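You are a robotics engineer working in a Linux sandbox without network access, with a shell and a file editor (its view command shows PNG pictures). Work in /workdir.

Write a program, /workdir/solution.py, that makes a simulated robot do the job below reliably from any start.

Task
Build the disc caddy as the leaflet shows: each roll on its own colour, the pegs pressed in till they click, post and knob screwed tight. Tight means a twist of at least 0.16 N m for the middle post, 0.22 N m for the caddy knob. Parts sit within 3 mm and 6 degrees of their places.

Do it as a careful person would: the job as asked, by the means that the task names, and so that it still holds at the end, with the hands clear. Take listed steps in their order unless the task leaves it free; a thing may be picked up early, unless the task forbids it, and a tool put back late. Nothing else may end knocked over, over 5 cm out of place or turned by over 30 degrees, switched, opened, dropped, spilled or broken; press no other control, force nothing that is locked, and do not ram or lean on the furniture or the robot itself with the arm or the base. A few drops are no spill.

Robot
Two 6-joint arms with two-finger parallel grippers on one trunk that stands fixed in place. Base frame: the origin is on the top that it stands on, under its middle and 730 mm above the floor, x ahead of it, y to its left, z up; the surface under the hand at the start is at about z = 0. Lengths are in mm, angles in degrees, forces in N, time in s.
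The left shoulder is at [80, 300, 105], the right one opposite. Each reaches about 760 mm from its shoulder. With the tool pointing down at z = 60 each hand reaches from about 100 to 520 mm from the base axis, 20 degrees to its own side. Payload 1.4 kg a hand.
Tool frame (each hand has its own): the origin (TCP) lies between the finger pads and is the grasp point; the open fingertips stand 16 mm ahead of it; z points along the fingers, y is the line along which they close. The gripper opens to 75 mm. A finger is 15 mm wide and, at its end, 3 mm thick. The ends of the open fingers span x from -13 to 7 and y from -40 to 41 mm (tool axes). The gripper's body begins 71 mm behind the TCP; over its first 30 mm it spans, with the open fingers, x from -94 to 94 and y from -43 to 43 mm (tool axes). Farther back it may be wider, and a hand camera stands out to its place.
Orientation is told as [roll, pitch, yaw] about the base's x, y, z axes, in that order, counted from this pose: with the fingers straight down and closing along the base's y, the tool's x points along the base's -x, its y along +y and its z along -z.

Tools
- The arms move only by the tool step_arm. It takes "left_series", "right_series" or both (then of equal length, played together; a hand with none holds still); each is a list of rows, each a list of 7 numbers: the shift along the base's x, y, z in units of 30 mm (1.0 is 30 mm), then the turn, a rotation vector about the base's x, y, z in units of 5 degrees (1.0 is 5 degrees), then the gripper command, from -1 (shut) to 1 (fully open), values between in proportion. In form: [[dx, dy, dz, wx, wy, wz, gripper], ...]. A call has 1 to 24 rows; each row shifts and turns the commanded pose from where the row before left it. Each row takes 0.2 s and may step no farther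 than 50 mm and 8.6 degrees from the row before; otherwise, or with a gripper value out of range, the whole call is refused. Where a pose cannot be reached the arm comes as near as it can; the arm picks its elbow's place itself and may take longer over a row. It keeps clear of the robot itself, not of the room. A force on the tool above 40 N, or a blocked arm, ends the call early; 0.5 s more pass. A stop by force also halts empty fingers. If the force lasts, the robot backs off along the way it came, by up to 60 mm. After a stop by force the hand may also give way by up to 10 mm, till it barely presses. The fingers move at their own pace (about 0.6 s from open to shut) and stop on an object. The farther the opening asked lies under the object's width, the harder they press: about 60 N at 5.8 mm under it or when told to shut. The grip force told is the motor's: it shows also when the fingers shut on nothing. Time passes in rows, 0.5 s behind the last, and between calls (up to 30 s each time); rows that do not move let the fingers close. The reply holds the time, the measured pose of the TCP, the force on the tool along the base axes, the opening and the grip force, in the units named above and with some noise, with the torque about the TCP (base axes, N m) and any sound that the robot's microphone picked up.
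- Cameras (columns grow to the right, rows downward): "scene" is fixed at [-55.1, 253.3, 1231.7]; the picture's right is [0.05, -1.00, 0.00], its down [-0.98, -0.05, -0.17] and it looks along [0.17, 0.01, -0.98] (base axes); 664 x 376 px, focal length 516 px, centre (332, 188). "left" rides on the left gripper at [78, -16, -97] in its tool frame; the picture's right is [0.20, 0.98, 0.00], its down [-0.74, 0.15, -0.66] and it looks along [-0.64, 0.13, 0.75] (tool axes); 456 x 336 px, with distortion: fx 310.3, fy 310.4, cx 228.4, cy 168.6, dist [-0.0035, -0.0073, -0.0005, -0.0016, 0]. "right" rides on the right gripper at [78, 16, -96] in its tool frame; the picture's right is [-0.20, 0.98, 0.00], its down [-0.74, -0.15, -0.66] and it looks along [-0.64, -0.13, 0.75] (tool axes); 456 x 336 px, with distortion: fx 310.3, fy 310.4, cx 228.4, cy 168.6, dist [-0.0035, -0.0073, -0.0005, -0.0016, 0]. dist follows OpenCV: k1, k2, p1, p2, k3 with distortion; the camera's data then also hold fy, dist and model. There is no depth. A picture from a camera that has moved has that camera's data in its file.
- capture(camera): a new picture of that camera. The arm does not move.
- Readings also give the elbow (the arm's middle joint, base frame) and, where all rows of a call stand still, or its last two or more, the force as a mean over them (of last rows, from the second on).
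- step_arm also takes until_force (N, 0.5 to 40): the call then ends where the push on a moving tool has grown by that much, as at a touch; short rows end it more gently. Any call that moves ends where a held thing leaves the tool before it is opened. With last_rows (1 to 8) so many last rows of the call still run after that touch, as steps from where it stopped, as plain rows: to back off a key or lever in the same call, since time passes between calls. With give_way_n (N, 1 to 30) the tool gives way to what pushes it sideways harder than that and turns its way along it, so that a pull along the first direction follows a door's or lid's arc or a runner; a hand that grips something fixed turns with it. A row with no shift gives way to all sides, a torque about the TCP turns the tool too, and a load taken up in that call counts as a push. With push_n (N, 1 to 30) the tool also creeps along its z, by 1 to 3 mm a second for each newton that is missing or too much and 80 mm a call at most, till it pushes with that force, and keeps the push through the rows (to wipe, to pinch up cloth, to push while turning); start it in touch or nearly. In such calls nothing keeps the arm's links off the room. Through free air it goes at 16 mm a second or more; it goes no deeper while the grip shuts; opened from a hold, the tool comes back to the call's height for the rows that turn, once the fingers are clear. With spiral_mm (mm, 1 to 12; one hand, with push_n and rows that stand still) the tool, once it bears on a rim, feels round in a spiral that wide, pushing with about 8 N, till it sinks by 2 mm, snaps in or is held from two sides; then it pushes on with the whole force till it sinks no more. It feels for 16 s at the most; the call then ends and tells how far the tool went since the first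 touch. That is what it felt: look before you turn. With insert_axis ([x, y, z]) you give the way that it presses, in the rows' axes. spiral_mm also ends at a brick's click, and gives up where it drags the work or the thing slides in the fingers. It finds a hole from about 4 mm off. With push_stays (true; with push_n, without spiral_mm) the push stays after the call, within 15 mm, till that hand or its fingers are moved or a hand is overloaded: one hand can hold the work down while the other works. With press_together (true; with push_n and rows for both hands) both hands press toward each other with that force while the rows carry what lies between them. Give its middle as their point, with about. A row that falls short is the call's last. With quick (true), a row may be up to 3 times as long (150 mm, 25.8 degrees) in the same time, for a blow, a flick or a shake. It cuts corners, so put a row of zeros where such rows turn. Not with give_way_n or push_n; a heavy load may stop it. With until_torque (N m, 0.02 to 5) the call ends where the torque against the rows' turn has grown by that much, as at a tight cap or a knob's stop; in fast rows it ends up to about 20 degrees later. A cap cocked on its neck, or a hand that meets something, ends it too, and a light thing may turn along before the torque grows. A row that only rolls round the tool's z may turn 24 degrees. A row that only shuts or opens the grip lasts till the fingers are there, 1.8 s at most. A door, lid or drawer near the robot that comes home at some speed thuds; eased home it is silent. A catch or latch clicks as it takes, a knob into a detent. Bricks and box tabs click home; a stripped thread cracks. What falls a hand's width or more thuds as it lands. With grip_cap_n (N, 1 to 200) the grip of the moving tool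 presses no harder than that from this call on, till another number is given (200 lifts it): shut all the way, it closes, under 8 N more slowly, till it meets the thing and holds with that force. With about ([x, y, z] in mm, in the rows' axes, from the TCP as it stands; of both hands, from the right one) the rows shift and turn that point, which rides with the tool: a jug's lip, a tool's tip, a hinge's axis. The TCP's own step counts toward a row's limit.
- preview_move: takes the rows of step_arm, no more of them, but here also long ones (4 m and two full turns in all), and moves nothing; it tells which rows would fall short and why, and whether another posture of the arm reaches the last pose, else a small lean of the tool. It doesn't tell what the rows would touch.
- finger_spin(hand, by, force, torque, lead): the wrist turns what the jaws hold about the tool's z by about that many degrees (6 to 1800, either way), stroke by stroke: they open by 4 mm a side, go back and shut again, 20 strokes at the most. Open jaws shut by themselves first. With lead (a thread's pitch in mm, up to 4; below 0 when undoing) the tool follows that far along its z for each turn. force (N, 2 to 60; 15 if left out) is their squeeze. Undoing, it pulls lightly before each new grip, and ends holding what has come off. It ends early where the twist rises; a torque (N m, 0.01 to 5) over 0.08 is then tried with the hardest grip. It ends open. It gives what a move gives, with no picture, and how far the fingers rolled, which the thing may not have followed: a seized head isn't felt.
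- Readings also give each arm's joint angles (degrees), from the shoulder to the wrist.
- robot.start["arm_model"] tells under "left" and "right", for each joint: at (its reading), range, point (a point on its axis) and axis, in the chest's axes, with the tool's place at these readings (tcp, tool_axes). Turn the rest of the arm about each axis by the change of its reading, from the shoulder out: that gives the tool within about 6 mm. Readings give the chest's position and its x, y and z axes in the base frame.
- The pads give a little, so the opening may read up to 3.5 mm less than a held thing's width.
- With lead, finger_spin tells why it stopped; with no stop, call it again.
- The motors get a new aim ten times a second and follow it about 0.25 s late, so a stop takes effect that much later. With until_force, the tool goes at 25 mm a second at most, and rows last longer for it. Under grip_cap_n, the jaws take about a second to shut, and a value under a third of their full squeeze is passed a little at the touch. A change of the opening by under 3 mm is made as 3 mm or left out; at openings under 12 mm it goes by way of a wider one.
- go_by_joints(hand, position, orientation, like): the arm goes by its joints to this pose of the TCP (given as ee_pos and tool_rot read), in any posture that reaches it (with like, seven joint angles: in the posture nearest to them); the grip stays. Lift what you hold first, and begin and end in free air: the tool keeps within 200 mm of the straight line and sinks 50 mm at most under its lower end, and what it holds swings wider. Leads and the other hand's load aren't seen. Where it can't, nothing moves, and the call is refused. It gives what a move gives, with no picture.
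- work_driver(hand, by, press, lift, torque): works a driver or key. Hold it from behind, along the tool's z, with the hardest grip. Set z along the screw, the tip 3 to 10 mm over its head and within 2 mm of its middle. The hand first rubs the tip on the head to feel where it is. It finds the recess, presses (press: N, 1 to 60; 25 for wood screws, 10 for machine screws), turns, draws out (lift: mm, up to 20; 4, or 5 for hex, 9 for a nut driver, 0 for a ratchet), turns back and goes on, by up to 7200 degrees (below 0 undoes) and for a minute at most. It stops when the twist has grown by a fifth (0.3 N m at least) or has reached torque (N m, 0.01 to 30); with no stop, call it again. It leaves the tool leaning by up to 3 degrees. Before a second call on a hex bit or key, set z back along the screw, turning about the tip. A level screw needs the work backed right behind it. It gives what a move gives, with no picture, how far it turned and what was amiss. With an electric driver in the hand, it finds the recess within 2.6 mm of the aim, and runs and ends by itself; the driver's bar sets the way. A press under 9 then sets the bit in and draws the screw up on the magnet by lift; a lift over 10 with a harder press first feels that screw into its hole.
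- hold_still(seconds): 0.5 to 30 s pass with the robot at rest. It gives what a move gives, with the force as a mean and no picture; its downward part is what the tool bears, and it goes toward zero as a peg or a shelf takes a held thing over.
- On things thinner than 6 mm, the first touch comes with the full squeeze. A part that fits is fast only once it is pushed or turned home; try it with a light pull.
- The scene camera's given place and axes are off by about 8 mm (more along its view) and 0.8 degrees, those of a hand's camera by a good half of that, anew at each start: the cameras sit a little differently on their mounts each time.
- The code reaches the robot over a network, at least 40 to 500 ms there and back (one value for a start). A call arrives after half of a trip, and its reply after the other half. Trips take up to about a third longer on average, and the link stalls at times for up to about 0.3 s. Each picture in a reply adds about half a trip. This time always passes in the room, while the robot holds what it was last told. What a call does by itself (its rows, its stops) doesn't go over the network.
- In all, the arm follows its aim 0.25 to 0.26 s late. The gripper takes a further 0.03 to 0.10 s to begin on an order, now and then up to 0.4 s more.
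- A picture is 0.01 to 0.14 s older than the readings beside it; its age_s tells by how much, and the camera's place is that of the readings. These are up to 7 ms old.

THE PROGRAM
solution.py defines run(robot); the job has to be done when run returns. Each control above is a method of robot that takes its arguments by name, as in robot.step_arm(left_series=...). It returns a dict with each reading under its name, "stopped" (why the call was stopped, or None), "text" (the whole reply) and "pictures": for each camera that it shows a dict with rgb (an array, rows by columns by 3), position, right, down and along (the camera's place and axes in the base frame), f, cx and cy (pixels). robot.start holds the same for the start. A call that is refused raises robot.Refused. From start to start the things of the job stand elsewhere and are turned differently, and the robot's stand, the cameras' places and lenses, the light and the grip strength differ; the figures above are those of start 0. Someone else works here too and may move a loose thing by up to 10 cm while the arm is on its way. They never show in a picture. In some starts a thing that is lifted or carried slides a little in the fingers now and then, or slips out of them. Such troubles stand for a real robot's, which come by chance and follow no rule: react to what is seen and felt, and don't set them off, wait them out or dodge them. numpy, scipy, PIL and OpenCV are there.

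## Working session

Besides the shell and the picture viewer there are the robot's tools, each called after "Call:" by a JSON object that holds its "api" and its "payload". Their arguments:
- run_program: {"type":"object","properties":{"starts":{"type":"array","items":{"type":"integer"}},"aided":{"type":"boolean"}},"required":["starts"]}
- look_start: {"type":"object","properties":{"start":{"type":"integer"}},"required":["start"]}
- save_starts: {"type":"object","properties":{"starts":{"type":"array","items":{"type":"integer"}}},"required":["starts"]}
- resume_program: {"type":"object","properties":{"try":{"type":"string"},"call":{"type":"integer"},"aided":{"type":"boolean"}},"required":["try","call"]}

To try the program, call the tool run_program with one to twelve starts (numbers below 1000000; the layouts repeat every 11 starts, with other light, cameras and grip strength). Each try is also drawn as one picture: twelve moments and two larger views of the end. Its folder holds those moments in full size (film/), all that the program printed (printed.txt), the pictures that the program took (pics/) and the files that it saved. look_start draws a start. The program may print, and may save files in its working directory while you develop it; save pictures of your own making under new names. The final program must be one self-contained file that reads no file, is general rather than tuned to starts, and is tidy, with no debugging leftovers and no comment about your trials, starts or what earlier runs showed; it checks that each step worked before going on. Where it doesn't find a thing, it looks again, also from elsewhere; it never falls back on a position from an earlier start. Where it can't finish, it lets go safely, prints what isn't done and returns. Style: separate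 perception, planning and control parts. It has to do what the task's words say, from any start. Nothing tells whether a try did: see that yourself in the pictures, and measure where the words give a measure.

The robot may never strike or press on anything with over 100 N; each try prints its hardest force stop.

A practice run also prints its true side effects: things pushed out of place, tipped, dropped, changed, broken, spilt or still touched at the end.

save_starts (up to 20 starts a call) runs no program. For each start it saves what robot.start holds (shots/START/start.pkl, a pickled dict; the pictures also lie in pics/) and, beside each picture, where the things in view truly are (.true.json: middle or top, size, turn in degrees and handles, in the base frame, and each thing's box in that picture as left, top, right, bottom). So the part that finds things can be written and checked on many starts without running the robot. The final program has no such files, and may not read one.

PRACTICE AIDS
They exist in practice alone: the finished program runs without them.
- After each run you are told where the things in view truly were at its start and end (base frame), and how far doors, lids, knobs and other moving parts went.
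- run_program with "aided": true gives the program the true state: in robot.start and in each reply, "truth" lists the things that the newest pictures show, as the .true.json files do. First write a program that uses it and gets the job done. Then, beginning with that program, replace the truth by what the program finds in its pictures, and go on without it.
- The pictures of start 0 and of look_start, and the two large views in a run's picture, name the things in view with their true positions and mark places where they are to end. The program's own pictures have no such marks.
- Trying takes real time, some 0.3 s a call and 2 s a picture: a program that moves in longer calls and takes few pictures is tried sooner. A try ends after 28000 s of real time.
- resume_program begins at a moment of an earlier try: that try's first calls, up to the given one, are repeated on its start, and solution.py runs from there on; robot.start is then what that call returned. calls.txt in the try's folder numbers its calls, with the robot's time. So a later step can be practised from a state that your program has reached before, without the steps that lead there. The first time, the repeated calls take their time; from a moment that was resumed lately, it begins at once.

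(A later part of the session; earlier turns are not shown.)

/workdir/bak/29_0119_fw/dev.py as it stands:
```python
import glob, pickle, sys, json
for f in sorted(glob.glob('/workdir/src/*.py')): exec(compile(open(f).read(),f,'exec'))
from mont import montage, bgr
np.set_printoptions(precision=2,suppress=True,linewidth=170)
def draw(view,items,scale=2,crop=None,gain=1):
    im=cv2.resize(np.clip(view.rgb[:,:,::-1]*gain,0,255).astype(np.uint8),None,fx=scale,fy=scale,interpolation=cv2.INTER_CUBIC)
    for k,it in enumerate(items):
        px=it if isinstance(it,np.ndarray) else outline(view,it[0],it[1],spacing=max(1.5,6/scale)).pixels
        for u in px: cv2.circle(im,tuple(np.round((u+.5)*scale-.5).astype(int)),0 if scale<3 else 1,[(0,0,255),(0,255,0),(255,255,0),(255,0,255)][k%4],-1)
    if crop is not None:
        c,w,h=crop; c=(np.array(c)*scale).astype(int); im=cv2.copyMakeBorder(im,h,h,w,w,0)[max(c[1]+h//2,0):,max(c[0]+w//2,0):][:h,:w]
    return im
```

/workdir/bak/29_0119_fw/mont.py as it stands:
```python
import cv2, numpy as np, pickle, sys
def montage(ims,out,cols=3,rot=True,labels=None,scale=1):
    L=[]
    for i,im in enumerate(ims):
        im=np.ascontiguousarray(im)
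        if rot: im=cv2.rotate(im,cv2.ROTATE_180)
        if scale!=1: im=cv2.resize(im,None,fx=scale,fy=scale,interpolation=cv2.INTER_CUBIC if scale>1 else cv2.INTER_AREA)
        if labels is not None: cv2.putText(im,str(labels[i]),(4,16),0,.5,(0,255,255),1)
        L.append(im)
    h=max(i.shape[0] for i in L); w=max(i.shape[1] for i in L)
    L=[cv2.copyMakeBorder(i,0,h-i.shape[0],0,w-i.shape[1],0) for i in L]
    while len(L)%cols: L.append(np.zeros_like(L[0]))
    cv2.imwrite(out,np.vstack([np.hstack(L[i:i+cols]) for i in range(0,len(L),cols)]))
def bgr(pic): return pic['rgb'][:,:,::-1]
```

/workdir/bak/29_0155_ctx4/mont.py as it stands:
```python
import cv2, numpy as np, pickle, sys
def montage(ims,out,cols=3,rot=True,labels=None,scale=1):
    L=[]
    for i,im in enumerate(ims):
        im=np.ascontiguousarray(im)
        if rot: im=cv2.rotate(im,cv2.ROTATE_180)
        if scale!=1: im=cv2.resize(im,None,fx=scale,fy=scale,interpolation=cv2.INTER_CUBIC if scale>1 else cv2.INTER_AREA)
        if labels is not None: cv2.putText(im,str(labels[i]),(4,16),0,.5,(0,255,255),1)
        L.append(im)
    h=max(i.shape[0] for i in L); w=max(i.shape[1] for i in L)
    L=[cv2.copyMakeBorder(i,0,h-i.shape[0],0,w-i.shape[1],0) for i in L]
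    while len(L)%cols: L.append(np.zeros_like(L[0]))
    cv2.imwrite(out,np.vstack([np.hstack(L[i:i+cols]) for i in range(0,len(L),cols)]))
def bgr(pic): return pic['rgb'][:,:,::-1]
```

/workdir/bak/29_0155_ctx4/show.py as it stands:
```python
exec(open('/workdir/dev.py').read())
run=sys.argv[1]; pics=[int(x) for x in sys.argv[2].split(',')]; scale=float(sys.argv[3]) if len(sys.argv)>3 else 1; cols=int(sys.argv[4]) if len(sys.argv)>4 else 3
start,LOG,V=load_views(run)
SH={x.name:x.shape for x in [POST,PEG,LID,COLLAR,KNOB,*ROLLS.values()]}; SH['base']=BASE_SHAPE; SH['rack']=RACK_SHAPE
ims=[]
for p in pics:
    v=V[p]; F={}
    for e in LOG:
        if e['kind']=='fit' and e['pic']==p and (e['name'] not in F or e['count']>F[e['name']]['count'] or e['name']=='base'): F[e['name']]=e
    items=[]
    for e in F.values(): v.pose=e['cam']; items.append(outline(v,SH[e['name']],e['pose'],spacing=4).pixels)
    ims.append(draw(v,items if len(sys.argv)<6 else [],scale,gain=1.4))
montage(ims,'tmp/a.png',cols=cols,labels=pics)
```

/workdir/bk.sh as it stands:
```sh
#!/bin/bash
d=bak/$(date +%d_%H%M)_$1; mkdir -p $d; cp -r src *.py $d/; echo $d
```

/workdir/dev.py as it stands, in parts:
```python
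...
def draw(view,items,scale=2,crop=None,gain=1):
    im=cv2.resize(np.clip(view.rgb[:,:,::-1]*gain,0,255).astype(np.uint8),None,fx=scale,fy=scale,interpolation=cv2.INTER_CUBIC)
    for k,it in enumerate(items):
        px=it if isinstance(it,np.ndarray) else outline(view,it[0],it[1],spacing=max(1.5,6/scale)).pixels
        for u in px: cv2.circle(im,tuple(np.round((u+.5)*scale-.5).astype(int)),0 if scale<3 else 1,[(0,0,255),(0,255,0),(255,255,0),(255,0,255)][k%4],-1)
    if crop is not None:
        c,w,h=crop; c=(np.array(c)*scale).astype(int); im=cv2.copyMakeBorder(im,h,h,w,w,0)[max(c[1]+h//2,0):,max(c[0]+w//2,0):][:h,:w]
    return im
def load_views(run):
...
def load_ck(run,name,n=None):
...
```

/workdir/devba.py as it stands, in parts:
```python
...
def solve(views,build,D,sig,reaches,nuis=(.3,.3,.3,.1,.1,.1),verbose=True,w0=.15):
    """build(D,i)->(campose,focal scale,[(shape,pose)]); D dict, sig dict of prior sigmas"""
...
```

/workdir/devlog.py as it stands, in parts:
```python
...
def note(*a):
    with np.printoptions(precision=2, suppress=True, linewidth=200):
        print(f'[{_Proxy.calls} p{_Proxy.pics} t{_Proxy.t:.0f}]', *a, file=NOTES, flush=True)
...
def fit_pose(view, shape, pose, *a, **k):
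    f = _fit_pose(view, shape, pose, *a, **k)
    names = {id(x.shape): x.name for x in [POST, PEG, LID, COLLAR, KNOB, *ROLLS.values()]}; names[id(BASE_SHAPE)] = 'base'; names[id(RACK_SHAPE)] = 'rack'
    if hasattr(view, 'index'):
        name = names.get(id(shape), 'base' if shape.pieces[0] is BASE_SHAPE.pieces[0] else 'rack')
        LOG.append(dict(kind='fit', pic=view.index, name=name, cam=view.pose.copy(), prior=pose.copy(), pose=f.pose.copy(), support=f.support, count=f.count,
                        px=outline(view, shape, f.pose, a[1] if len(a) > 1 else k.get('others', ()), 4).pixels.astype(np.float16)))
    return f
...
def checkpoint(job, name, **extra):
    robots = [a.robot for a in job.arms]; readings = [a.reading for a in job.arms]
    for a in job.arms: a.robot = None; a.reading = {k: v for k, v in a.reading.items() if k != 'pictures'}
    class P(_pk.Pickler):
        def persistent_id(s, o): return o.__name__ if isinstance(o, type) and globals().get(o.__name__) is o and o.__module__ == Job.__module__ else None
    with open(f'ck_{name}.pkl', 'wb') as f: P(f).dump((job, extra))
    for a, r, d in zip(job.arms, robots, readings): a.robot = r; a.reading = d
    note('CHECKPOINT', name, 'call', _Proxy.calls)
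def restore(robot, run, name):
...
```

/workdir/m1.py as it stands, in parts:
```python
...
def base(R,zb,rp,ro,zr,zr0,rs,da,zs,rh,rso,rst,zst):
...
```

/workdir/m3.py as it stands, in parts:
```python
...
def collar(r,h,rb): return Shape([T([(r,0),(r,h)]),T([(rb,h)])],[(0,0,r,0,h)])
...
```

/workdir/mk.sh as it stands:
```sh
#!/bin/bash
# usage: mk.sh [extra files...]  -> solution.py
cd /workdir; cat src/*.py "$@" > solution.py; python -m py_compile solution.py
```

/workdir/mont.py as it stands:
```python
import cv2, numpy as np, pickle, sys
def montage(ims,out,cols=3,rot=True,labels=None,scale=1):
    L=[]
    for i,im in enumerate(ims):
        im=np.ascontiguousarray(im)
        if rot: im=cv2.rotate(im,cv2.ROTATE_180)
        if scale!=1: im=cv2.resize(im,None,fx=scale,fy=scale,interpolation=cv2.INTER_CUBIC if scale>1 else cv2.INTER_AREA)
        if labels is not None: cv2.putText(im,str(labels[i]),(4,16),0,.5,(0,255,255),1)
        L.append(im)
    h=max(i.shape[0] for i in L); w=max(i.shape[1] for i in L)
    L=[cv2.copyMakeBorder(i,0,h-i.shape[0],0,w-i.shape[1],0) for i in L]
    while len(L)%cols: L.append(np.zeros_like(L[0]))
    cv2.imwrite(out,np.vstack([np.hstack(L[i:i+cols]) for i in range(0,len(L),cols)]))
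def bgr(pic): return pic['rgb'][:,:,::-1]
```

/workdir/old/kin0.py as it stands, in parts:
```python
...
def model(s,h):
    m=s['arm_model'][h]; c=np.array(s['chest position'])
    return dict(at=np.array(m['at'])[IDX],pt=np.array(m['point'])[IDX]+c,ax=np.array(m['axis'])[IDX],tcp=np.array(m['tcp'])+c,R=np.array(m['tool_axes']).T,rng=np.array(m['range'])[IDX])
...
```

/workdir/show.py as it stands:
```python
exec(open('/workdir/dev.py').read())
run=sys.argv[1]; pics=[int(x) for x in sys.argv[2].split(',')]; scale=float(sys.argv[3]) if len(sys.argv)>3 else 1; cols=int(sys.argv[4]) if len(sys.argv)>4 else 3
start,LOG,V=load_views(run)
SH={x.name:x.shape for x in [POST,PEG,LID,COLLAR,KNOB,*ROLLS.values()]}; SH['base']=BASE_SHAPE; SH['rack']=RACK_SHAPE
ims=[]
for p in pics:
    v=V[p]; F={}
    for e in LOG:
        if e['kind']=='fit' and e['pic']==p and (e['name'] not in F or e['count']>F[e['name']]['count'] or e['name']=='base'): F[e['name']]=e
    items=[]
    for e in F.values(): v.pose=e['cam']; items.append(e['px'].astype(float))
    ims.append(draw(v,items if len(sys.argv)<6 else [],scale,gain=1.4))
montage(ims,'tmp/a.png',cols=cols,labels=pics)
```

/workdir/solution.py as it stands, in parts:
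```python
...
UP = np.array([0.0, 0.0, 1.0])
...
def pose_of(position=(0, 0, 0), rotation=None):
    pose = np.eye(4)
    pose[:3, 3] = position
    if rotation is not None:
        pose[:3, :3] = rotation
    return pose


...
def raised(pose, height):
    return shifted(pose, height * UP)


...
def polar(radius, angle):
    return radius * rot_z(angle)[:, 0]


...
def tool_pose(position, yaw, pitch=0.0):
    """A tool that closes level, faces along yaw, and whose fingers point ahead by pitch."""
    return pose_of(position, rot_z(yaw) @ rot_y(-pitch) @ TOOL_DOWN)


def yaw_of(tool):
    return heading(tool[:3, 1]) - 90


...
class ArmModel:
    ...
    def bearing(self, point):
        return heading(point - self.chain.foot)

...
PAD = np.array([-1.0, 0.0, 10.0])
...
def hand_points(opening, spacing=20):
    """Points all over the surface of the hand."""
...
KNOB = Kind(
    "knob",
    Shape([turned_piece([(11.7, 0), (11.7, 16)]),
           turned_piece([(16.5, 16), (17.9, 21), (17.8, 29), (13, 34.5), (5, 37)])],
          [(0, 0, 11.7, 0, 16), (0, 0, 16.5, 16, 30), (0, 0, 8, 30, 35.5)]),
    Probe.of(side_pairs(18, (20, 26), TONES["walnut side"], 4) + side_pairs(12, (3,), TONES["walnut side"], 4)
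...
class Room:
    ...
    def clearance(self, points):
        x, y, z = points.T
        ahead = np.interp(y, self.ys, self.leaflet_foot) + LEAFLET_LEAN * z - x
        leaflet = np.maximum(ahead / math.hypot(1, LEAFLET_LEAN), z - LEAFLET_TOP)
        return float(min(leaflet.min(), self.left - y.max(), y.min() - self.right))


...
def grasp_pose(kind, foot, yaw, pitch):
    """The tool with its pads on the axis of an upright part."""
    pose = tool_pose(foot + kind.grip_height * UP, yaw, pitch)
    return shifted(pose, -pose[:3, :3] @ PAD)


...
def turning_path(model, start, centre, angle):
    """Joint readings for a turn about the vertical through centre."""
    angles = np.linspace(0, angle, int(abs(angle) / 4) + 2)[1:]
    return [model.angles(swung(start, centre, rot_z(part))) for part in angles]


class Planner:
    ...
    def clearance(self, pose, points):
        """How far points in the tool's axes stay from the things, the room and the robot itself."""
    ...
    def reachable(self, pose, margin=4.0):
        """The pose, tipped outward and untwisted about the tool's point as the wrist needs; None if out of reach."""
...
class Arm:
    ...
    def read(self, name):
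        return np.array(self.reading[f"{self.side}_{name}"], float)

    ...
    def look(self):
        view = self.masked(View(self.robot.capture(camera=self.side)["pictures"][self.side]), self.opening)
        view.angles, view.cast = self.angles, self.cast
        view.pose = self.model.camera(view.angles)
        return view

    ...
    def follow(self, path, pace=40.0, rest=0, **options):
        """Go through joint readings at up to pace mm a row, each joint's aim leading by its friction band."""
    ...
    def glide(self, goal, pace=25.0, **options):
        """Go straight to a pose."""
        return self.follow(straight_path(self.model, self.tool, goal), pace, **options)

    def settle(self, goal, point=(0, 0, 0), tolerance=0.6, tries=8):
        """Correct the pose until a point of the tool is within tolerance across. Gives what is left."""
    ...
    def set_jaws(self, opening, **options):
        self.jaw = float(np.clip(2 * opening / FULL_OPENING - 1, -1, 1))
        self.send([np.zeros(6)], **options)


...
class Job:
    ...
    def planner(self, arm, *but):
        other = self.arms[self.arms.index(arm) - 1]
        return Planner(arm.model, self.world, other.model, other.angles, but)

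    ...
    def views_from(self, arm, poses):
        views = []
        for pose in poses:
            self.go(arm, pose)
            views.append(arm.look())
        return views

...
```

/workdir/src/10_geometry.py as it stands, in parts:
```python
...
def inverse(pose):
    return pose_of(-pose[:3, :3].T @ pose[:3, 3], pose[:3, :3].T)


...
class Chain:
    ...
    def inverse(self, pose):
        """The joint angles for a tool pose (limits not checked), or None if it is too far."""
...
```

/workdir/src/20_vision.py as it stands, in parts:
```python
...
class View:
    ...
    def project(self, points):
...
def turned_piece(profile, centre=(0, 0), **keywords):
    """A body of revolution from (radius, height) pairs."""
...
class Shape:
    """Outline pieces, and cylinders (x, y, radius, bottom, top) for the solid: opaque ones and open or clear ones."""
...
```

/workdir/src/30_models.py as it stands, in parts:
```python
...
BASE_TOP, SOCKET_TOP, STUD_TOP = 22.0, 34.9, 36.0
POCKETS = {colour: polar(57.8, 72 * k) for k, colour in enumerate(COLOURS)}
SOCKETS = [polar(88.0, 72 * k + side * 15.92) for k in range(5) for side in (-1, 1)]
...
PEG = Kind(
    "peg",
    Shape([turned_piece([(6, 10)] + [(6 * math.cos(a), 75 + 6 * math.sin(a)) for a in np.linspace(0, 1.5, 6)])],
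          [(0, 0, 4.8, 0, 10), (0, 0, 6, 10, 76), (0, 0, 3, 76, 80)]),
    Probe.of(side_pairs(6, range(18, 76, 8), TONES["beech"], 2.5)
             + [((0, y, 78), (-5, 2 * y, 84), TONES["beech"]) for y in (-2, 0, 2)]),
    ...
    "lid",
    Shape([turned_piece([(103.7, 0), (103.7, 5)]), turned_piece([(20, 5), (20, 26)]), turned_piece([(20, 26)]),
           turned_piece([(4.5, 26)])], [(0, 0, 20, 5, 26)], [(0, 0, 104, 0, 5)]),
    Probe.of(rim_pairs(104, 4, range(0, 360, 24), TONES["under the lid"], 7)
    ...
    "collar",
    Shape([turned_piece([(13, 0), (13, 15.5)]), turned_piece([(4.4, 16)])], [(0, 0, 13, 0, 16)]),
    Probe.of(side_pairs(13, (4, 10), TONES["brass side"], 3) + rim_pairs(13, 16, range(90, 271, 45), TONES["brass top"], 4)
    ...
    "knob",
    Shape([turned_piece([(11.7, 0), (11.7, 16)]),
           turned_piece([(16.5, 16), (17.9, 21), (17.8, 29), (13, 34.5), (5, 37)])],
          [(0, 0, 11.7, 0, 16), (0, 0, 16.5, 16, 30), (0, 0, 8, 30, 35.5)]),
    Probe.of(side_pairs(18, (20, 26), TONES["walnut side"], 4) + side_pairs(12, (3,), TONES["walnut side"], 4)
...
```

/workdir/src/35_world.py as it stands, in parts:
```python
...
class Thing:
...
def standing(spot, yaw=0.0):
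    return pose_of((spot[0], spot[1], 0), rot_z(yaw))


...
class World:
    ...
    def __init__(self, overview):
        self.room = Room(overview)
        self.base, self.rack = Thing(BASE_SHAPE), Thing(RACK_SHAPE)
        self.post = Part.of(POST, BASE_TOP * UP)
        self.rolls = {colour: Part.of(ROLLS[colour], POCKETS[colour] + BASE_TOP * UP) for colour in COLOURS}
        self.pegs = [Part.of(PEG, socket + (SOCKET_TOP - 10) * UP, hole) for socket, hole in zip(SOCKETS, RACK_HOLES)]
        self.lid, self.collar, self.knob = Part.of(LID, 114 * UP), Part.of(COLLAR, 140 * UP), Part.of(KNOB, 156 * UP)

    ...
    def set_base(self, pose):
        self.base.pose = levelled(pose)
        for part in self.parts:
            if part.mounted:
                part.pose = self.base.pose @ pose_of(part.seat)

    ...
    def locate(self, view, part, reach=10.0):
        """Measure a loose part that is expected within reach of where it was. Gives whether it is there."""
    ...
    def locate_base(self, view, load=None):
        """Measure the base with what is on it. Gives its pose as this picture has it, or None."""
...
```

View /workdir/tmp/a.png

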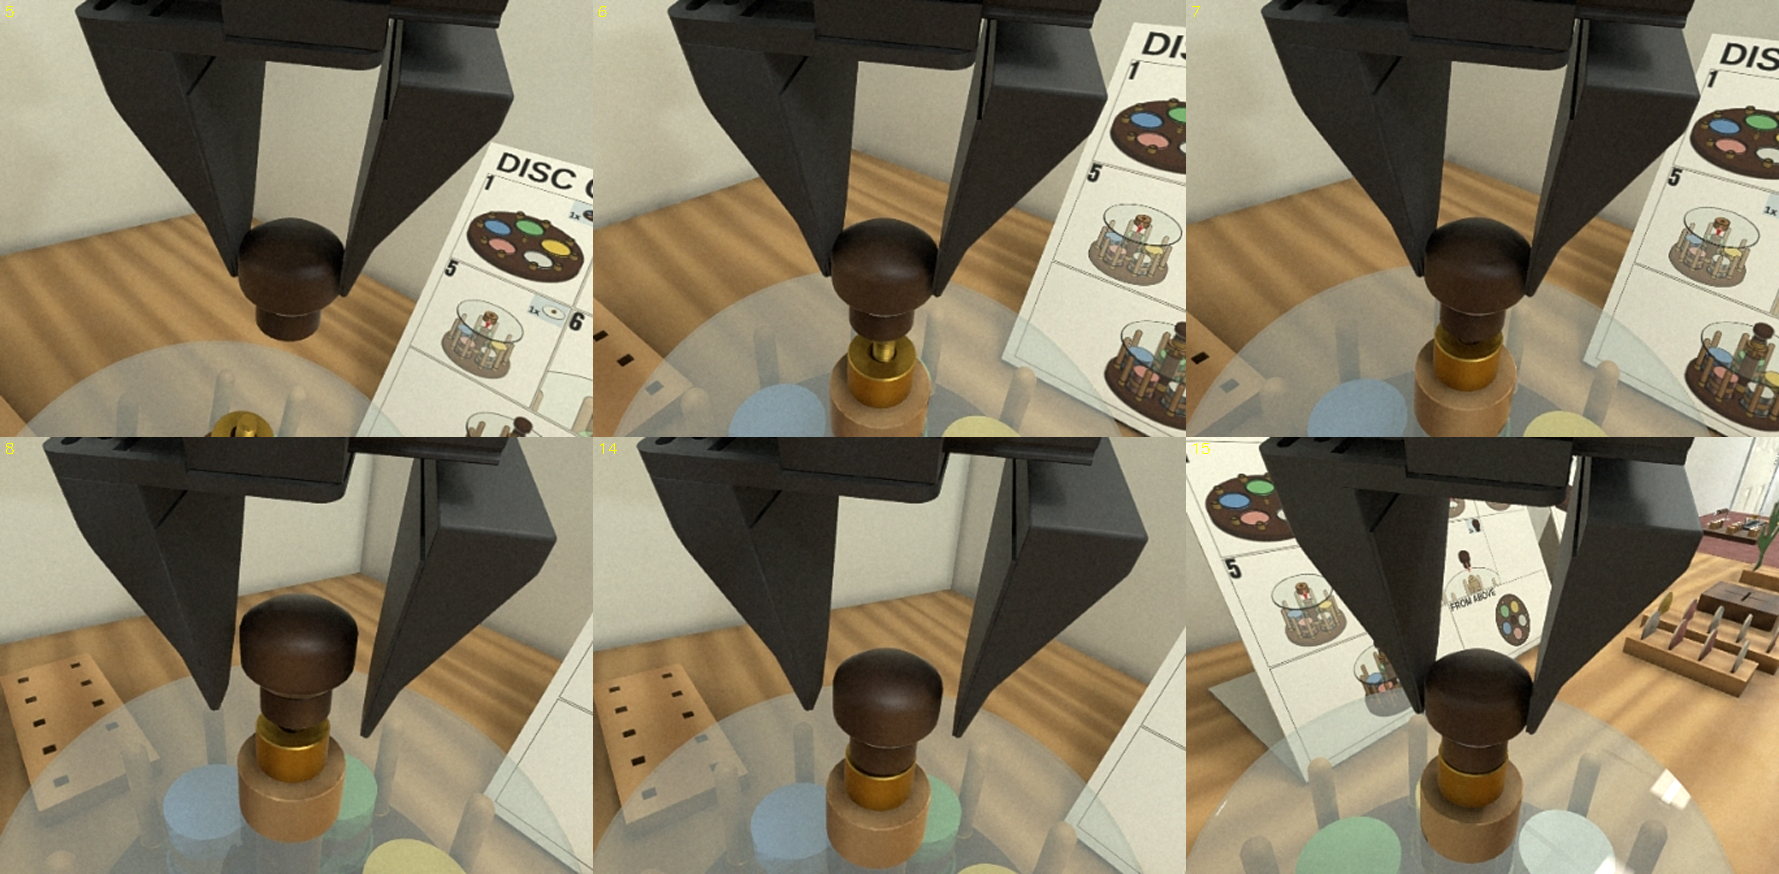

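```bash
cd /workdir && tail -3 runs/026_start1/calls.txt | cut -c1-200; grep -n "finger_spin\|until_torque" runs/014_start1/solution.py runs/015_start1/solution.py runs/016_start1/solution.py 2>/dev/null | cut -c1-220 | tail; cat > x3.py <<'EOF'
def run(robot):
    job,x=restore(robot,'026_start1','snug'); L,R=job.arms; w=job.world; part=w.knob; kind=KNOB
    c,y0,y1,pitch=x['c'],x['y0'],x['y1'],x['pitch']
    def st(tag): note(tag,round(yaw_of(L.tool),1),L.read('ft_force'),L.read('wrist_torque'),L.opening)
    L.set_jaws(48); st('open')
    L.follow(turning_path(L.model,L.tool,c,(y0-yaw_of(L.tool)+180)%360-180))
    L.look()
    L.settle(grasp_pose(kind,c,y0,pitch),PAD,.9,3); st('before')
    L.set_jaws(0,grip_cap_n=200); st('shut')
    for k in range(12):
        L.follow(turning_path(L.model,L.tool,c,-5),6,rest=2); st(f'turn {k}')
        if L.read('wrist_torque')[2]>0.62: break
    L.look()
    L.set_jaws(60); st('open')
    part.mounted=True; part.pose=w.base.pose@pose_of(part.seat)
    L.glide(raised(L.tool,45),12)
    L.set_jaws(75)
    checkpoint(job,'tight')
    pl=job.planner(L); centre=w.base.position; b=L.model.bearing(centre)
    poses=[]
    for yaw,dist,z,pitch in [(0,90,250,10),(50,90,250,20),(-50,90,250,20),(-90,150,240,30),(80,150,240,30),(-40,170,200,45),(40,170,200,45),(0,30,260,0)]:
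        p=pl.reachable(tool_pose(centre-polar(dist,b+yaw)+z*UP,b+yaw,pitch))
        if p is not None and pl.clearance(p,hand_points(75))>12: poses.append(p)
    note(len(poses))
    job.views_from(L,poses)
EOF
./mk.sh x3.py devlog.py
```

```text
752 1238.0 s step_arm
753 1243.7 s step_arm
754 1243.8 s capture
runs/014_start1/solution.py:1421:        stopped=L.follow(turning_path(L.model,L.tool,c,y1-y0),until_torque=0.15); st('turned')
```

Call:
{"api": "resume_program", "payload": {"try": "026_start1", "call": 753}}

```text
start 1: the program ran to its end; ended at 1297 s after 37 calls; force stops 0; side effects: none; picture: runs/027_start1/film.png
truly, at the start (base frame, mm): caddy base middle [271.0, 271.0, 18.0], turned -95.0 degrees; disc roll middle [274.0, -3.0, 24.0], turned 86.0 degrees; disc roll middle [100.0, 146.0, 24.0], turned 88.0 degrees; disc roll middle [259.0, 116.0, 24.0], turned 91.0 degrees; disc roll middle [122.0, 42.0, 24.0], turned 100.0 degrees; disc roll middle [364.0, 59.0, 24.0], turned 64.0 degrees; caddy lid middle [434.0, 539.0, 13.0], turned 82.0 degrees; brass collar middle [376.0, -11.0, 8.0], turned 64.0 degrees; guide peg middle [171.0, 600.0, 48.0], turned 96.0 degrees; guide peg middle [175.0, 561.0, 48.0], turned 96.0 degrees; guide peg middle [179.0, 521.0, 48.0], turned 96.0 degrees; guide peg middle [183.0, 481.0, 48.0], turned 96.0 degrees; guide peg middle [187.0, 441.0, 48.0], turned 96.0 degrees; guide peg middle [219.0, 605.0, 48.0], turned 96.0 degrees; guide peg middle [223.0, 565.0, 48.0], turned 96.0 degrees; guide peg middle [227.0, 526.0, 48.0], turned 96.0 degrees
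truly, at the end (base frame, mm): caddy base middle [270.0, 271.0, 18.0], turned -95.0 degrees; disc roll middle [212.0, 276.0, 46.0], turned 7.0 degrees; disc roll middle [247.0, 218.0, 46.0], turned 48.0 degrees; disc roll middle [314.0, 232.0, 46.0], turned 129.0 degrees; disc roll middle [320.0, 301.0, 46.0], turned 166.0 degrees; disc roll middle [257.0, 327.0, 46.0], turned -129.0 degrees; caddy lid middle [270.0, 271.0, 127.0], turned 27.0 degrees; brass collar middle [271.0, 271.0, 148.0], turned 88.0 degrees; guide peg middle [350.0, 234.0, 65.0], turned 27.0 degrees; guide peg middle [259.0, 184.0, 65.0], turned -31.0 degrees; guide peg middle [184.0, 254.0, 64.0], turned -54.0 degrees; guide peg middle [331.0, 336.0, 64.0], turned 3.0 degrees; guide peg middle [319.0, 197.0, 64.0], turned 10.0 degrees; guide peg middle [215.0, 203.0, 65.0], turned 11.0 degrees; guide peg middle [188.0, 303.0, 64.0], turned -58.0 degrees; guide peg middle [356.0, 294.0, 65.0], turned 73.0 degrees
```

```bash
cd /workdir && grep -v settle runs/027_start1/notes.txt | cut -c1-190 | tail -48; python show.py 027_start1 2,3,4,5,6,7,8,9,10 1.2 3 raw && echo ok
```

```text
[1 p0 t1245] open -57.6 [0.2 0.2 0.8] [ 0.01 -0.01 -0.04] 47.9
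[4 p1 t1249] before 46.2 [-0.5 -0.6 -0.1] [0.04 0.02 0.05] 47.9
[5 p1 t1251] shut 46.3 [ 0.2 -1.4  0.4] [0.02 0.03 0.06] 34.2
[6 p1 t1253] turn 0 42.6 [ 1.7 -2.8  1.6] [0.11 0.12 0.2 ] 34.2
[7 p1 t1254] turn 1 38.0 [ 0.2 -1.9  0.2] [0.05 0.02 0.27] 34.0
[8 p1 t1256] turn 2 33.4 [ 1.1 -2.2  1.4] [-0.03  0.    0.32] 34.0
[9 p1 t1258] turn 3 28.5 [ 0.8 -1.5  1.8] [0.01 0.1  0.35] 34.0
[10 p1 t1259] turn 4 23.8 [ 1.7 -1.5  1.5] [0.02 0.07 0.35] 34.4
[11 p1 t1261] turn 5 18.8 [ 0.7 -1.7  3.3] [-0.28 -0.12  0.39] 34.2
[12 p1 t1262] turn 6 14.7 [ 1.5 -1.3  0. ] [0.05 0.08 0.47] 34.0
[13 p1 t1264] turn 7 9.8 [ 1.3 -1.7  1.5] [0.05 0.01 0.5 ] 34.2
[14 p1 t1266] turn 8 5.4 [-0.7 -2.   0. ] [ 0.09 -0.07  0.58] 33.9
[15 p1 t1267] turn 9 0.5 [ 0.2 -2.5  2.5] [-0.1   0.12  0.6 ] 33.9
[16 p1 t1269] turn 10 -5.8 [-0.7 -1.6  1.3] [-0.06 -0.03  0.32] 33.6
[17 p1 t1271] turn 11 -11.0 [ 0.3 -0.4  2.3] [ 0.07 -0.08  0.47] 33.4
[19 p2 t1272] open -12.9 [3.  0.6 3.3] [-0.06  0.01  0.03] 60.4
[21 p2 t1275] CHECKPOINT tight call 21
[21 p2 t1275] 6
[37 p8 t1297] real 74.27524328231812 cpu 1.03759122Traceback (most recent call last):
  File "/workdir/show.py", line 7, in <module>
    v=V[p]; F={}
      ~^^^
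KeyError: 9
```

```bash
cd /workdir && python show.py 027_start1 3,4,5,6,7,8 1.3 3 raw && echo ok
```

```text
ok
```

View /workdir/tmp/a.png

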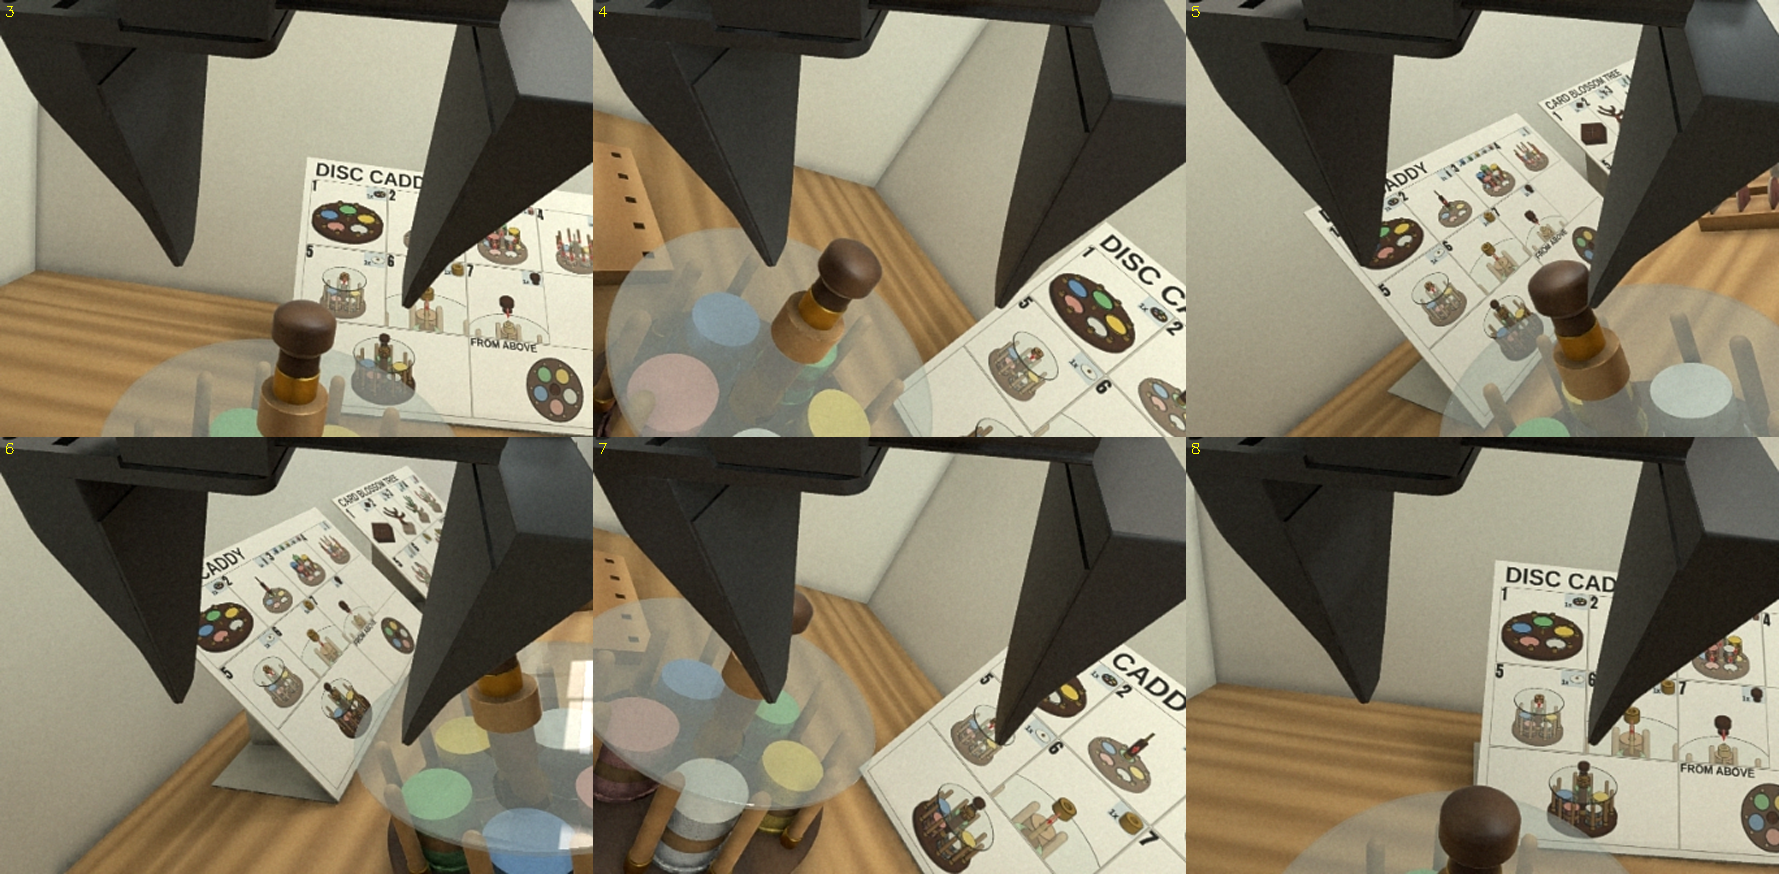

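```bash
cd /workdir && python - <<'EOF'
import json,glob
seen={}
for f in glob.glob('shots/*/*.true.json')+glob.glob('shots/*/pics/*.true.json'):
    d=json.load(open(f))
    for t in (d if isinstance(d,list) else d.get('things',d.get('truth',[]))):
        seen.setdefault(t['name'],set()).add(str(t.get('size')))
for k,v in seen.items(): print(k,list(v)[:3])
EOF
cat > t32.py <<'EOF'
exec(open('/workdir/devba.py').read())
_,LOG,V=load_views('027_start1'); _,LOG2,V2=load_views('026_start1')
job,_=load_ck('027_start1','tight'); B=job.world.base.pose
views=[V[i] for i in (1,3,4,5,6,7,8)]+[V2[15]]
poses=[inverse(B)@v.pose for v in views]
def shape(D):
    k0=D['col']
    P=[turned_piece([(D['R'],D['lb']),(D['R'],D['lt'])]),
       turned_piece([(D['rh'],D['hb']),(D['rh'],D['ht'])]),turned_piece([(D['rh'],D['ht'])]),
       turned_piece([(D['rc'],D['ht']),(D['rc'],k0)]),
       turned_piece([(D['rn'],k0),(D['rn'],D['n1'])]),
       turned_piece([(D['r1'],D['n1']),(D['r2'],D['n1']+4),(D['r3'],D['n1']+9),(D['r4'],D['top']-7),(D['r5'],D['top']-3),(D['r6'],D['top'])])]
    C=[(0,0,D['rh'],D['hb'],D['ht']),(0,0,D['rc'],D['ht'],k0),(0,0,D['rn'],k0,D['n1']),(0,0,D['r1'],D['n1'],D['top']-6),(0,0,13.8,22,114)]
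    for c in POCKETS.values(): P.append(turned_piece([(25,70)],c)); C.append((c[0],c[1],25,22,70))
    for c in SOCKETS:
        P.append(turned_piece([(6,35)]+[(6*math.cos(a),D['peg']-6+6*math.sin(a)) for a in np.linspace(0,1.5,6)],c)); C.append((c[0],c[1],6,22,100))
    return Shape(P,C)
D=dict(R=103.7,lb=114,lt=119,rh=20,hb=119,ht=140,rc=13,col=156,rn=11.7,n1=172,r1=16.5,r2=17.9,r3=17.9,r4=17,r5=13,r6=5,top=192,peg=105,x=0,y=0)
sig={k:(.6 if k[0] in 'rR' else 3) for k in D}; sig['r5']=sig['r6']=sig['r4']=sig['r1']=2
D=solve(views,lambda D,i:(poses[i],1,[(shape(D),standing((D['x'],D['y'])))]),D,sig,(8,6,4,3,2,2),nuis=(2,2,1.5,.4,.4,.4))
print(solve.N)
pickle.dump(D,open('tmp/D.pkl','wb'))
S=[(shape(D),standing((D['x'],D['y'])))]
montage([draw(views[i],S,3,crop=(views[i].project(np.array([0,0,150])),430,520),gain=1.6) for i in (0,1,2,3,4,7)],'tmp/a.png',cols=3)
EOF
python t32.py
```

```text
caddy base ['[212.0, 212.0, 36.0]']
disc roll ['[50.0, 50.0, 48.0]']
caddy lid ['[208.0, 208.0, 26.0]']
brass collar ['[26.0, 26.0, 16.0]']
guide peg ['[12.0, 12.0, 81.0]']
middle post ['[28.0, 28.0, 143.0]']
caddy knob ['[36.0, 36.0, 37.0]']
R=103.28(0.08) lb=113.99(0.20) lt=118.02(0.09) rh=19.68(0.03) hb=118.34(0.11) ht=139.85(0.10) rc=12.57(0.04) col=155.83(0.13) rn=12.23(0.04) n1=169.96(0.23) r1=14.61(0.22) r2=17.67(0.10) r3=18.06(0.04) r4=17.40(0.11) r5=12.55(0.25) r6=4.84(1.98) top=194.25(0.17) peg=105.43(0.09) x=-1.67(0.65) y=-1.90(0.66) | med 0.18 nuis [0.63 0.84 0.88 0.25 0.21 0.24]
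[[ 0.64  0.08 -0.15  0.    0.07 -0.37]
 [-0.23  1.52 -0.08  0.21  0.39 -0.21]
 [-0.06  1.13 -0.75  0.13  0.11  0.15]
 [-0.29  0.98 -0.82  0.05 -0.13 -0.41]
 [ 1.39  1.11 -1.77 -0.29  0.12 -0.43]
 [-0.16 -1.04 -2.85  0.57 -0.23  0.28]
 [ 0.65 -0.16 -0.34  0.44  0.29 -0.16]
 [ 1.25 -0.33 -0.54  0.01 -0.17 -0.18]]
```

View /workdir/tmp/a.png

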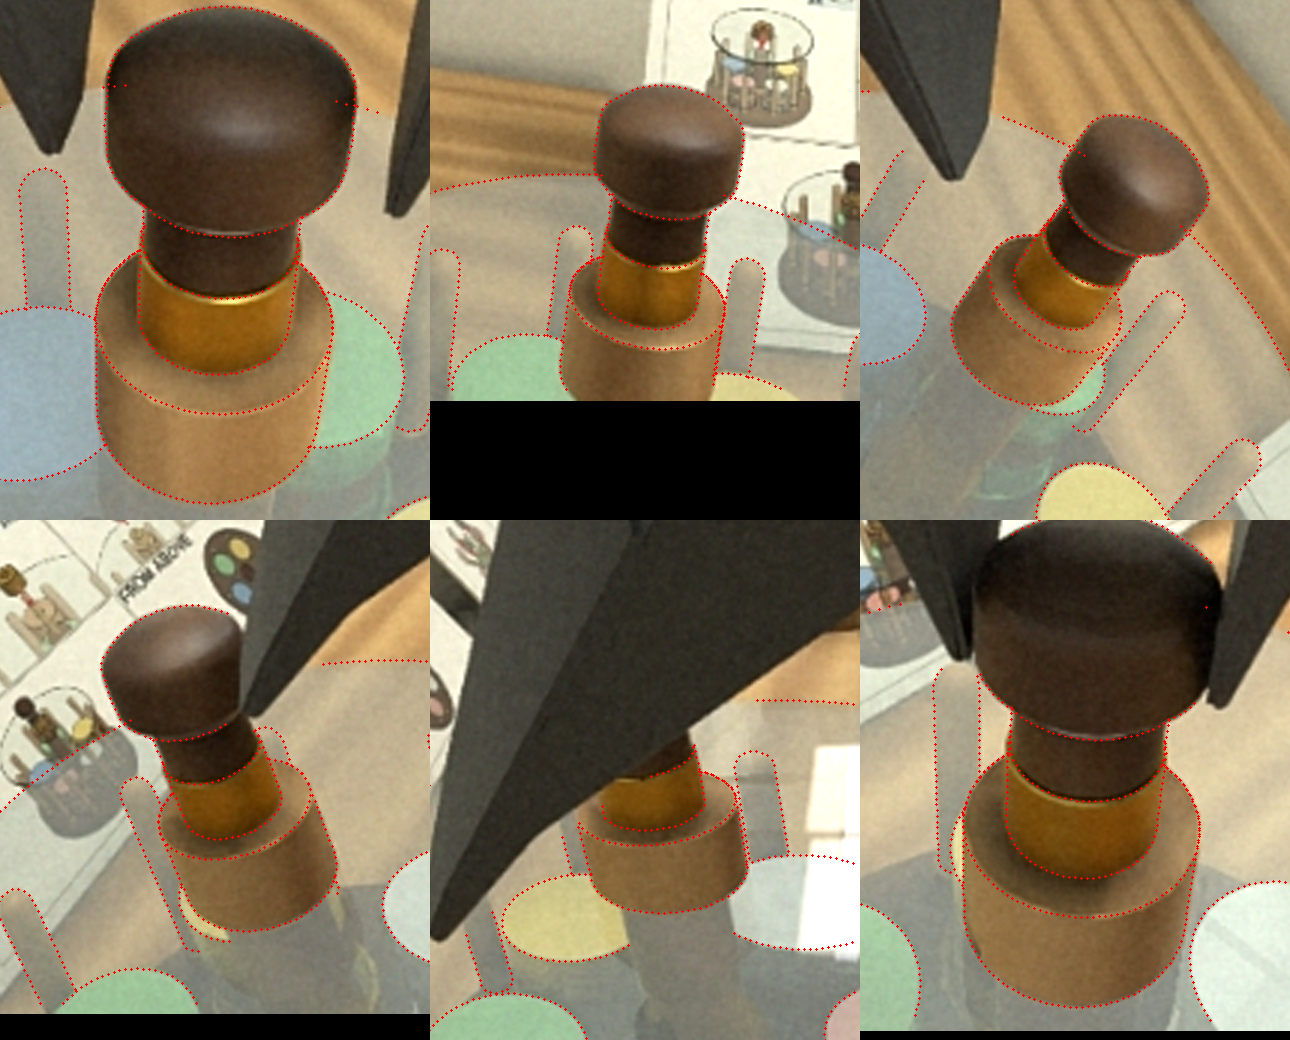

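```bash
cd /workdir && ./bk.sh before_dims >/dev/null; python - <<'EOF'
import re
p='src/30_models.py'; s=open(p).read()
s=s.replace('''    Shape([turned_piece([(103.7, 0), (103.7, 5)]), turned_piece([(20, 5), (20, 26)]), turned_piece([(20, 26)]),
           turned_piece([(4.5, 26)])], [(0, 0, 20, 5, 26)], [(0, 0, 104, 0, 5)]),''','''    Shape([turned_piece([(103.4, 0), (103.4, 4)]), turned_piece([(19.7, 4.3), (19.7, 25.9)]),
           turned_piece([(19.7, 25.9)]), turned_piece([(4.5, 26)])], [(0, 0, 19.7, 4.3, 26)], [(0, 0, 104, 0, 4)]),''')
s=s.replace('''Shape([turned_piece([(13, 0), (13, 15.5)]), turned_piece([(4.4, 16)])], [(0, 0, 13, 0, 16)]),''','''Shape([turned_piece([(12.6, 0), (12.6, 15.8)]), turned_piece([(5.2, 16)])], [(0, 0, 12.6, 0, 16)]),''')
s=s.replace('''    Shape([turned_piece([(11.7, 0), (11.7, 16)]),
           turned_piece([(16.5, 16), (17.9, 21), (17.8, 29), (13, 34.5), (5, 37)])],
          [(0, 0, 11.7, 0, 16), (0, 0, 16.5, 16, 30), (0, 0, 8, 30, 35.5)]),''','''    Shape([turned_piece([(12.2, 0), (12.2, 14)]),
           turned_piece([(14.6, 14), (17.7, 18), (18, 23), (17.4, 31.2), (12.5, 35.2), (5, 37)])],
          [(0, 0, 12.2, 0, 14), (0, 0, 14.6, 14, 34), (0, 0, 17.4, 18, 31), (0, 0, 8, 30, 36)]),''')
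open(p,'w').write(s)
p='src/35_world.py'; s=open(p).read()
s=s.replace('(SOCKET_TOP - 10) * UP','(SOCKET_TOP - 10.5) * UP')
open(p,'w').write(s)
EOF
grep -v settle runs/025_start1/notes.txt | cut -c1-170 | head -60
```

```text
[0 p0 t0] ===== lid
[0 p0 t0] pitch merits lid [34.   34.   32.88 33.92]
[3 p1 t887] locate lid [-2.36 -1.33 -0.75] 0.98 206 0.67
[6 p2 t891] locate lid [ 2.12 -0.88 -2.36] 0.97 298 0.66
[8 p3 t893] locate lid [ 0.23 -0.07 -2.74] 0.99 277 0.52
[8 p3 t893] grasp miss [-0.56  1.08  1.28] [ 0.35  0.03 -0.02]
[10 p3 t896] opening 39.3 49.5 held [ 4.33  0.32 23.95] [ 4.29 -0.11 23.87]
[14 p4 t902] held lid [-0.36  0.25 -0.23 -0.27  0.09  0.01] 0.89 193
[14 p4 t902] base [ 4.33 -0.12  1.34 -0.14 -0.64 -0.45] 0.93 229
[14 p4 t902] align miss [  2.75  -0.67 -44.67] [0.3  2.55 0.43]
[16 p5 t904] held lid [-0.17  0.07  0.24 -0.04 -0.01  0.  ] 0.87 190
[16 p5 t904] base [-1.61  0.33  0.98 -0.12 -0.23  0.03] 0.84 451
[16 p5 t904] align miss [ 0.66  0.53 -2.55] [0.03 0.37 0.12]
[17 p5 t905] pitch 20 twist 0.0
[17 p5 t905] CHECKPOINT over_lid call 17
[18 p5 t907] down 49 [-0.83 -1.27 47.26] [ 1.6 -0.4  1.9] 39.3
[19 p5 t908] down 45 [ 0.51 -0.67 45.15] [ 1.3 -0.3 -0.2] 39.3
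[20 p5 t909] down 36 [ 0.95 -0.18 35.76] [ 2.3 -0.7 -0.2] 39.3
[21 p5 t910] down 26 [ 0.84 -0.52 27.24] [ 1.7 -0.6 -0.3] 39.3
[22 p5 t912] down 16 [ 0.98 -0.34 15.2 ] [1.8 0.9 0.6] 39.3
[23 p5 t913] down 6 [ 0.58 -0.68  5.17] [1.6 0.6 0. ] 39.3
[24 p5 t915] down 2 [ 0.77 -0.62  1.55] [-0.5 -0.3 -1. ] 39.3
[25 p5 t916] down -2 [ 1.14  0.26 -2.72] [ 0.5 -0.7 -0.7] 39.3
[26 p5 t917] down -4 [ 0.75  0.03 -4.34] [ 1.5 -0.5  1.2] 39.3
[27 p6 t917] held lid [ 0.17 -0.07 -0.18  0.04  0.06 -0.  ] 0.92 162
[29 p6 t919] open [ 0.54 -0.01 -3.62] [ 0.  -0.4 -0.7] 48.3
[30 p7 t919] base [-0.04  0.19 -0.22 -0.08 -0.44 -0.02] 0.68 749
[30 p7 t919] seated [ 0.51 -0.18 -2.76  0.26  0.47  0.  ] 0.9324324324324325
[30 p7 t919] ===== collar
[30 p7 t919] pitch merits collar [22.64 22.33 23.   22.05]
[34 p8 t926] locate collar [-2.3   2.15 -0.14] 0.97 37 0.55
[37 p9 t930] locate collar [ 1.78 -1.11  0.05] 0.8 65 0.38
[39 p10 t932] locate collar [-0.12  1.72 -0.74] 0.79 68 0.42
[39 p10 t932] grasp miss [-0.64  0.35 -0.02] [ 0.04 -0.12 -0.3 ]
[40 p10 t933] opening 23.6 49.6 held [ 3.43 -0.17 20.12] [ 3.   -0.16 19.17]
[44 p11 t939] held collar [-0.64  0.06 -0.67 -0.01  0.07  0.  ] 0.74 39
[44 p11 t939] base [ 0.65  0.52 -2.73 -0.17 -0.1   0.15] 0.75 286
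[44 p11 t939] align miss [ -2.38   0.04 -46.25] [-0.22  1.95 -0.45]
[46 p12 t941] held collar [-0.09  0.06  0.11  0.    0.    0.  ] 0.77 40
[46 p12 t941] base [ 2.16  0.42 -2.77  0.11 -1.25 -0.48] 0.62 498
[46 p12 t941] align miss [ 1.1  -1.67 -0.71] [ 0.26 -1.64  0.15]
[49 p12 t944] pitch 20 twist 0.0
[49 p12 t944] CHECKPOINT over_collar call 49
[50 p12 t946] down 23 [ 0.8  -0.34 21.83] [ 0.4 -0.6 -0.5] 23.6
[51 p12 t947] down 19 [ 0.75 -0.11 19.11] [1.1 1.3 0.7] 23.6
[52 p12 t948] down 10 [ 0.44 -0.81 10.23] [ 1.5 -0.1  1. ] 23.6
[53 p12 t950] down 2 [ 0.74 -0.29  2.8 ] [ 1.4 -0.5  1. ] 23.6
[54 p12 t951] down -2 [ 0.67 -0.5   1.13] [1.2 0.7 3.7] 23.6
[55 p12 t952] down -4 [ 1.12 -0.44  1.05] [ 0.4 -1.5  7.3] 23.6
[56 p13 t952] held collar [ 0.43 -0.07  0.56 -0.   -0.16  0.  ] 0.64 9
[58 p13 t954] open [ 0.99 -0.74 -0.37] [ 0.8 -0.4  3.5] 33.4
[59 p14 t954] base [-1.7  -0.65 -0.51 -0.04 -0.99  0.33] 0.69 680
[59 p14 t954] seated [ 0.25  0.38 -1.4  -0.06 -0.04  0.  ] 0.9166666666666666
[61 p14 t957] CHECKPOINT collar call 61
[61 p14 t957] real 88.46640753746033 cpu 5.686212193
```

```bash
cd /workdir && cat > t33.py <<'EOF'
exec(open('/workdir/dev.py').read())
_,LOG,V=load_views('025_start1'); job,_=load_ck('024_start1','pegs'); w=job.world
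for p in w.parts:
    if p.kind is PEG: p.seat[2]=24.4
for i in (1,2,3): w.locate(V[i],w.lid,8)
w.lid.mounted=True; w.set_base(w.base.pose)
for i in (7,11,12,14):
    if i==14: w.collar.mounted=True; w.set_base(w.base.pose)
    w.locate_base(V[i])
for i in (8,9,10): 
    w.collar.pose=standing((376,-11)); w.locate(V[i],w.collar,8)
_,LOG,V=load_views('026_start1'); w.set_base(w.base.pose)
for i in (1,2,3,4):
    w.locate(V[i],w.knob,8)
for i in (5,6,7,8,9,10,11,12,13,14,15):
    b=w.locate_base(V[i],Thing(KNOB.shape,w.base.pose@pose_of((0,0,160))) if i>6 else None)
    if i>6:
        fits=[fit_pose(V[i],KNOB.shape,b@pose_of((0,0,160)),[.5,.5,5,.1,.1,.01],start=b@pose_of((0,0,z))) for z in (156,159,162,165)]
        f=max(fits,key=lambda f:f.count); print('    knob',(inverse(b)@f.pose)[:3,3],f.support)
EOF
python t33.py
```

```text
locate lid [-2.76 -1.65  0.32] 0.99 208 0.49
locate lid [ 1.64 -1.34 -1.04] 0.96 294 0.52
locate lid [ 0.1  -0.17 -1.6 ] 0.93 261 0.42
base [ 3.87  0.44 -0.7  -0.06 -1.27 -0.46] 0.64 752
base [ 0.27  0.63 -1.8  -0.11 -0.56  0.15] 0.73 283
base [ 0.53  0.2  -1.62  0.08 -1.24 -0.29] 0.71 589
base [-0.48 -0.55 -0.83 -0.09 -1.21  0.07] 0.71 703
locate collar [3.76 0.66 0.09] 0.95 37 0.48
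locate collar [5.18 0.09 0.77] 0.94 78 0.3
locate collar [ 5.19  1.79 -0.38] 0.91 81 0.32
locate knob [-2.82 -1.88  0.02] 0.94 49 0.45
locate knob [1.44 0.62 0.78] 0.82 88 0.44
locate knob [-0.39 -0.07  1.23] 0.88 103 0.42
locate knob [-1.08 -0.97  1.76] 0.91 107 0.41
base [ 0.34  1.29 -0.86  0.01 -0.37 -0.01] 0.88 181
base [-1.18  0.84 -2.1   0.36 -0.61  0.04] 0.81 542
base [-0.51  0.8  -4.55  0.62 -0.16  0.1 ] 0.8 472
    knob [  0.45  -0.38 166.42] 0.9880952380952381
base [-0.06 -1.12 -1.56  0.64 -0.61 -0.36] 0.73 631
    knob [  0.57  -0.6  165.63] 0.9763779527559056
base [ 0.47  0.1  -1.49  0.68 -0.68 -0.11] 0.81 593
    knob [  0.65  -0.6  164.71] 0.9916666666666667
base [-0.17  0.07 -1.76  0.56 -0.6   0.1 ] 0.77 565
    knob [  0.63  -0.61 163.52] 0.9745762711864406
base [ 0.01  0.2  -1.54  0.63 -0.67 -0.12] 0.79 570
    knob [  0.68  -0.59 162.46] 0.9831932773109243
base [-0.4  -0.14 -1.77  0.63 -0.58  0.13] 0.77 573
    knob [  0.66  -0.56 161.35] 0.9495798319327731
base [ 0.27  0.37 -1.64  0.63 -0.65  0.02] 0.78 522
    knob [  0.63  -0.61 160.33] 0.9416666666666667
base [ 0.06  0.01 -1.75  0.68 -0.64 -0.01] 0.78 543
    knob [  0.41  -0.6  159.34] 0.865546218487395
base [-0.75 -3.47 -1.34 -0.49 -0.26  0.19] 0.79 563
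    knob [  0.13   0.14 158.23] 0.9176470588235294
```

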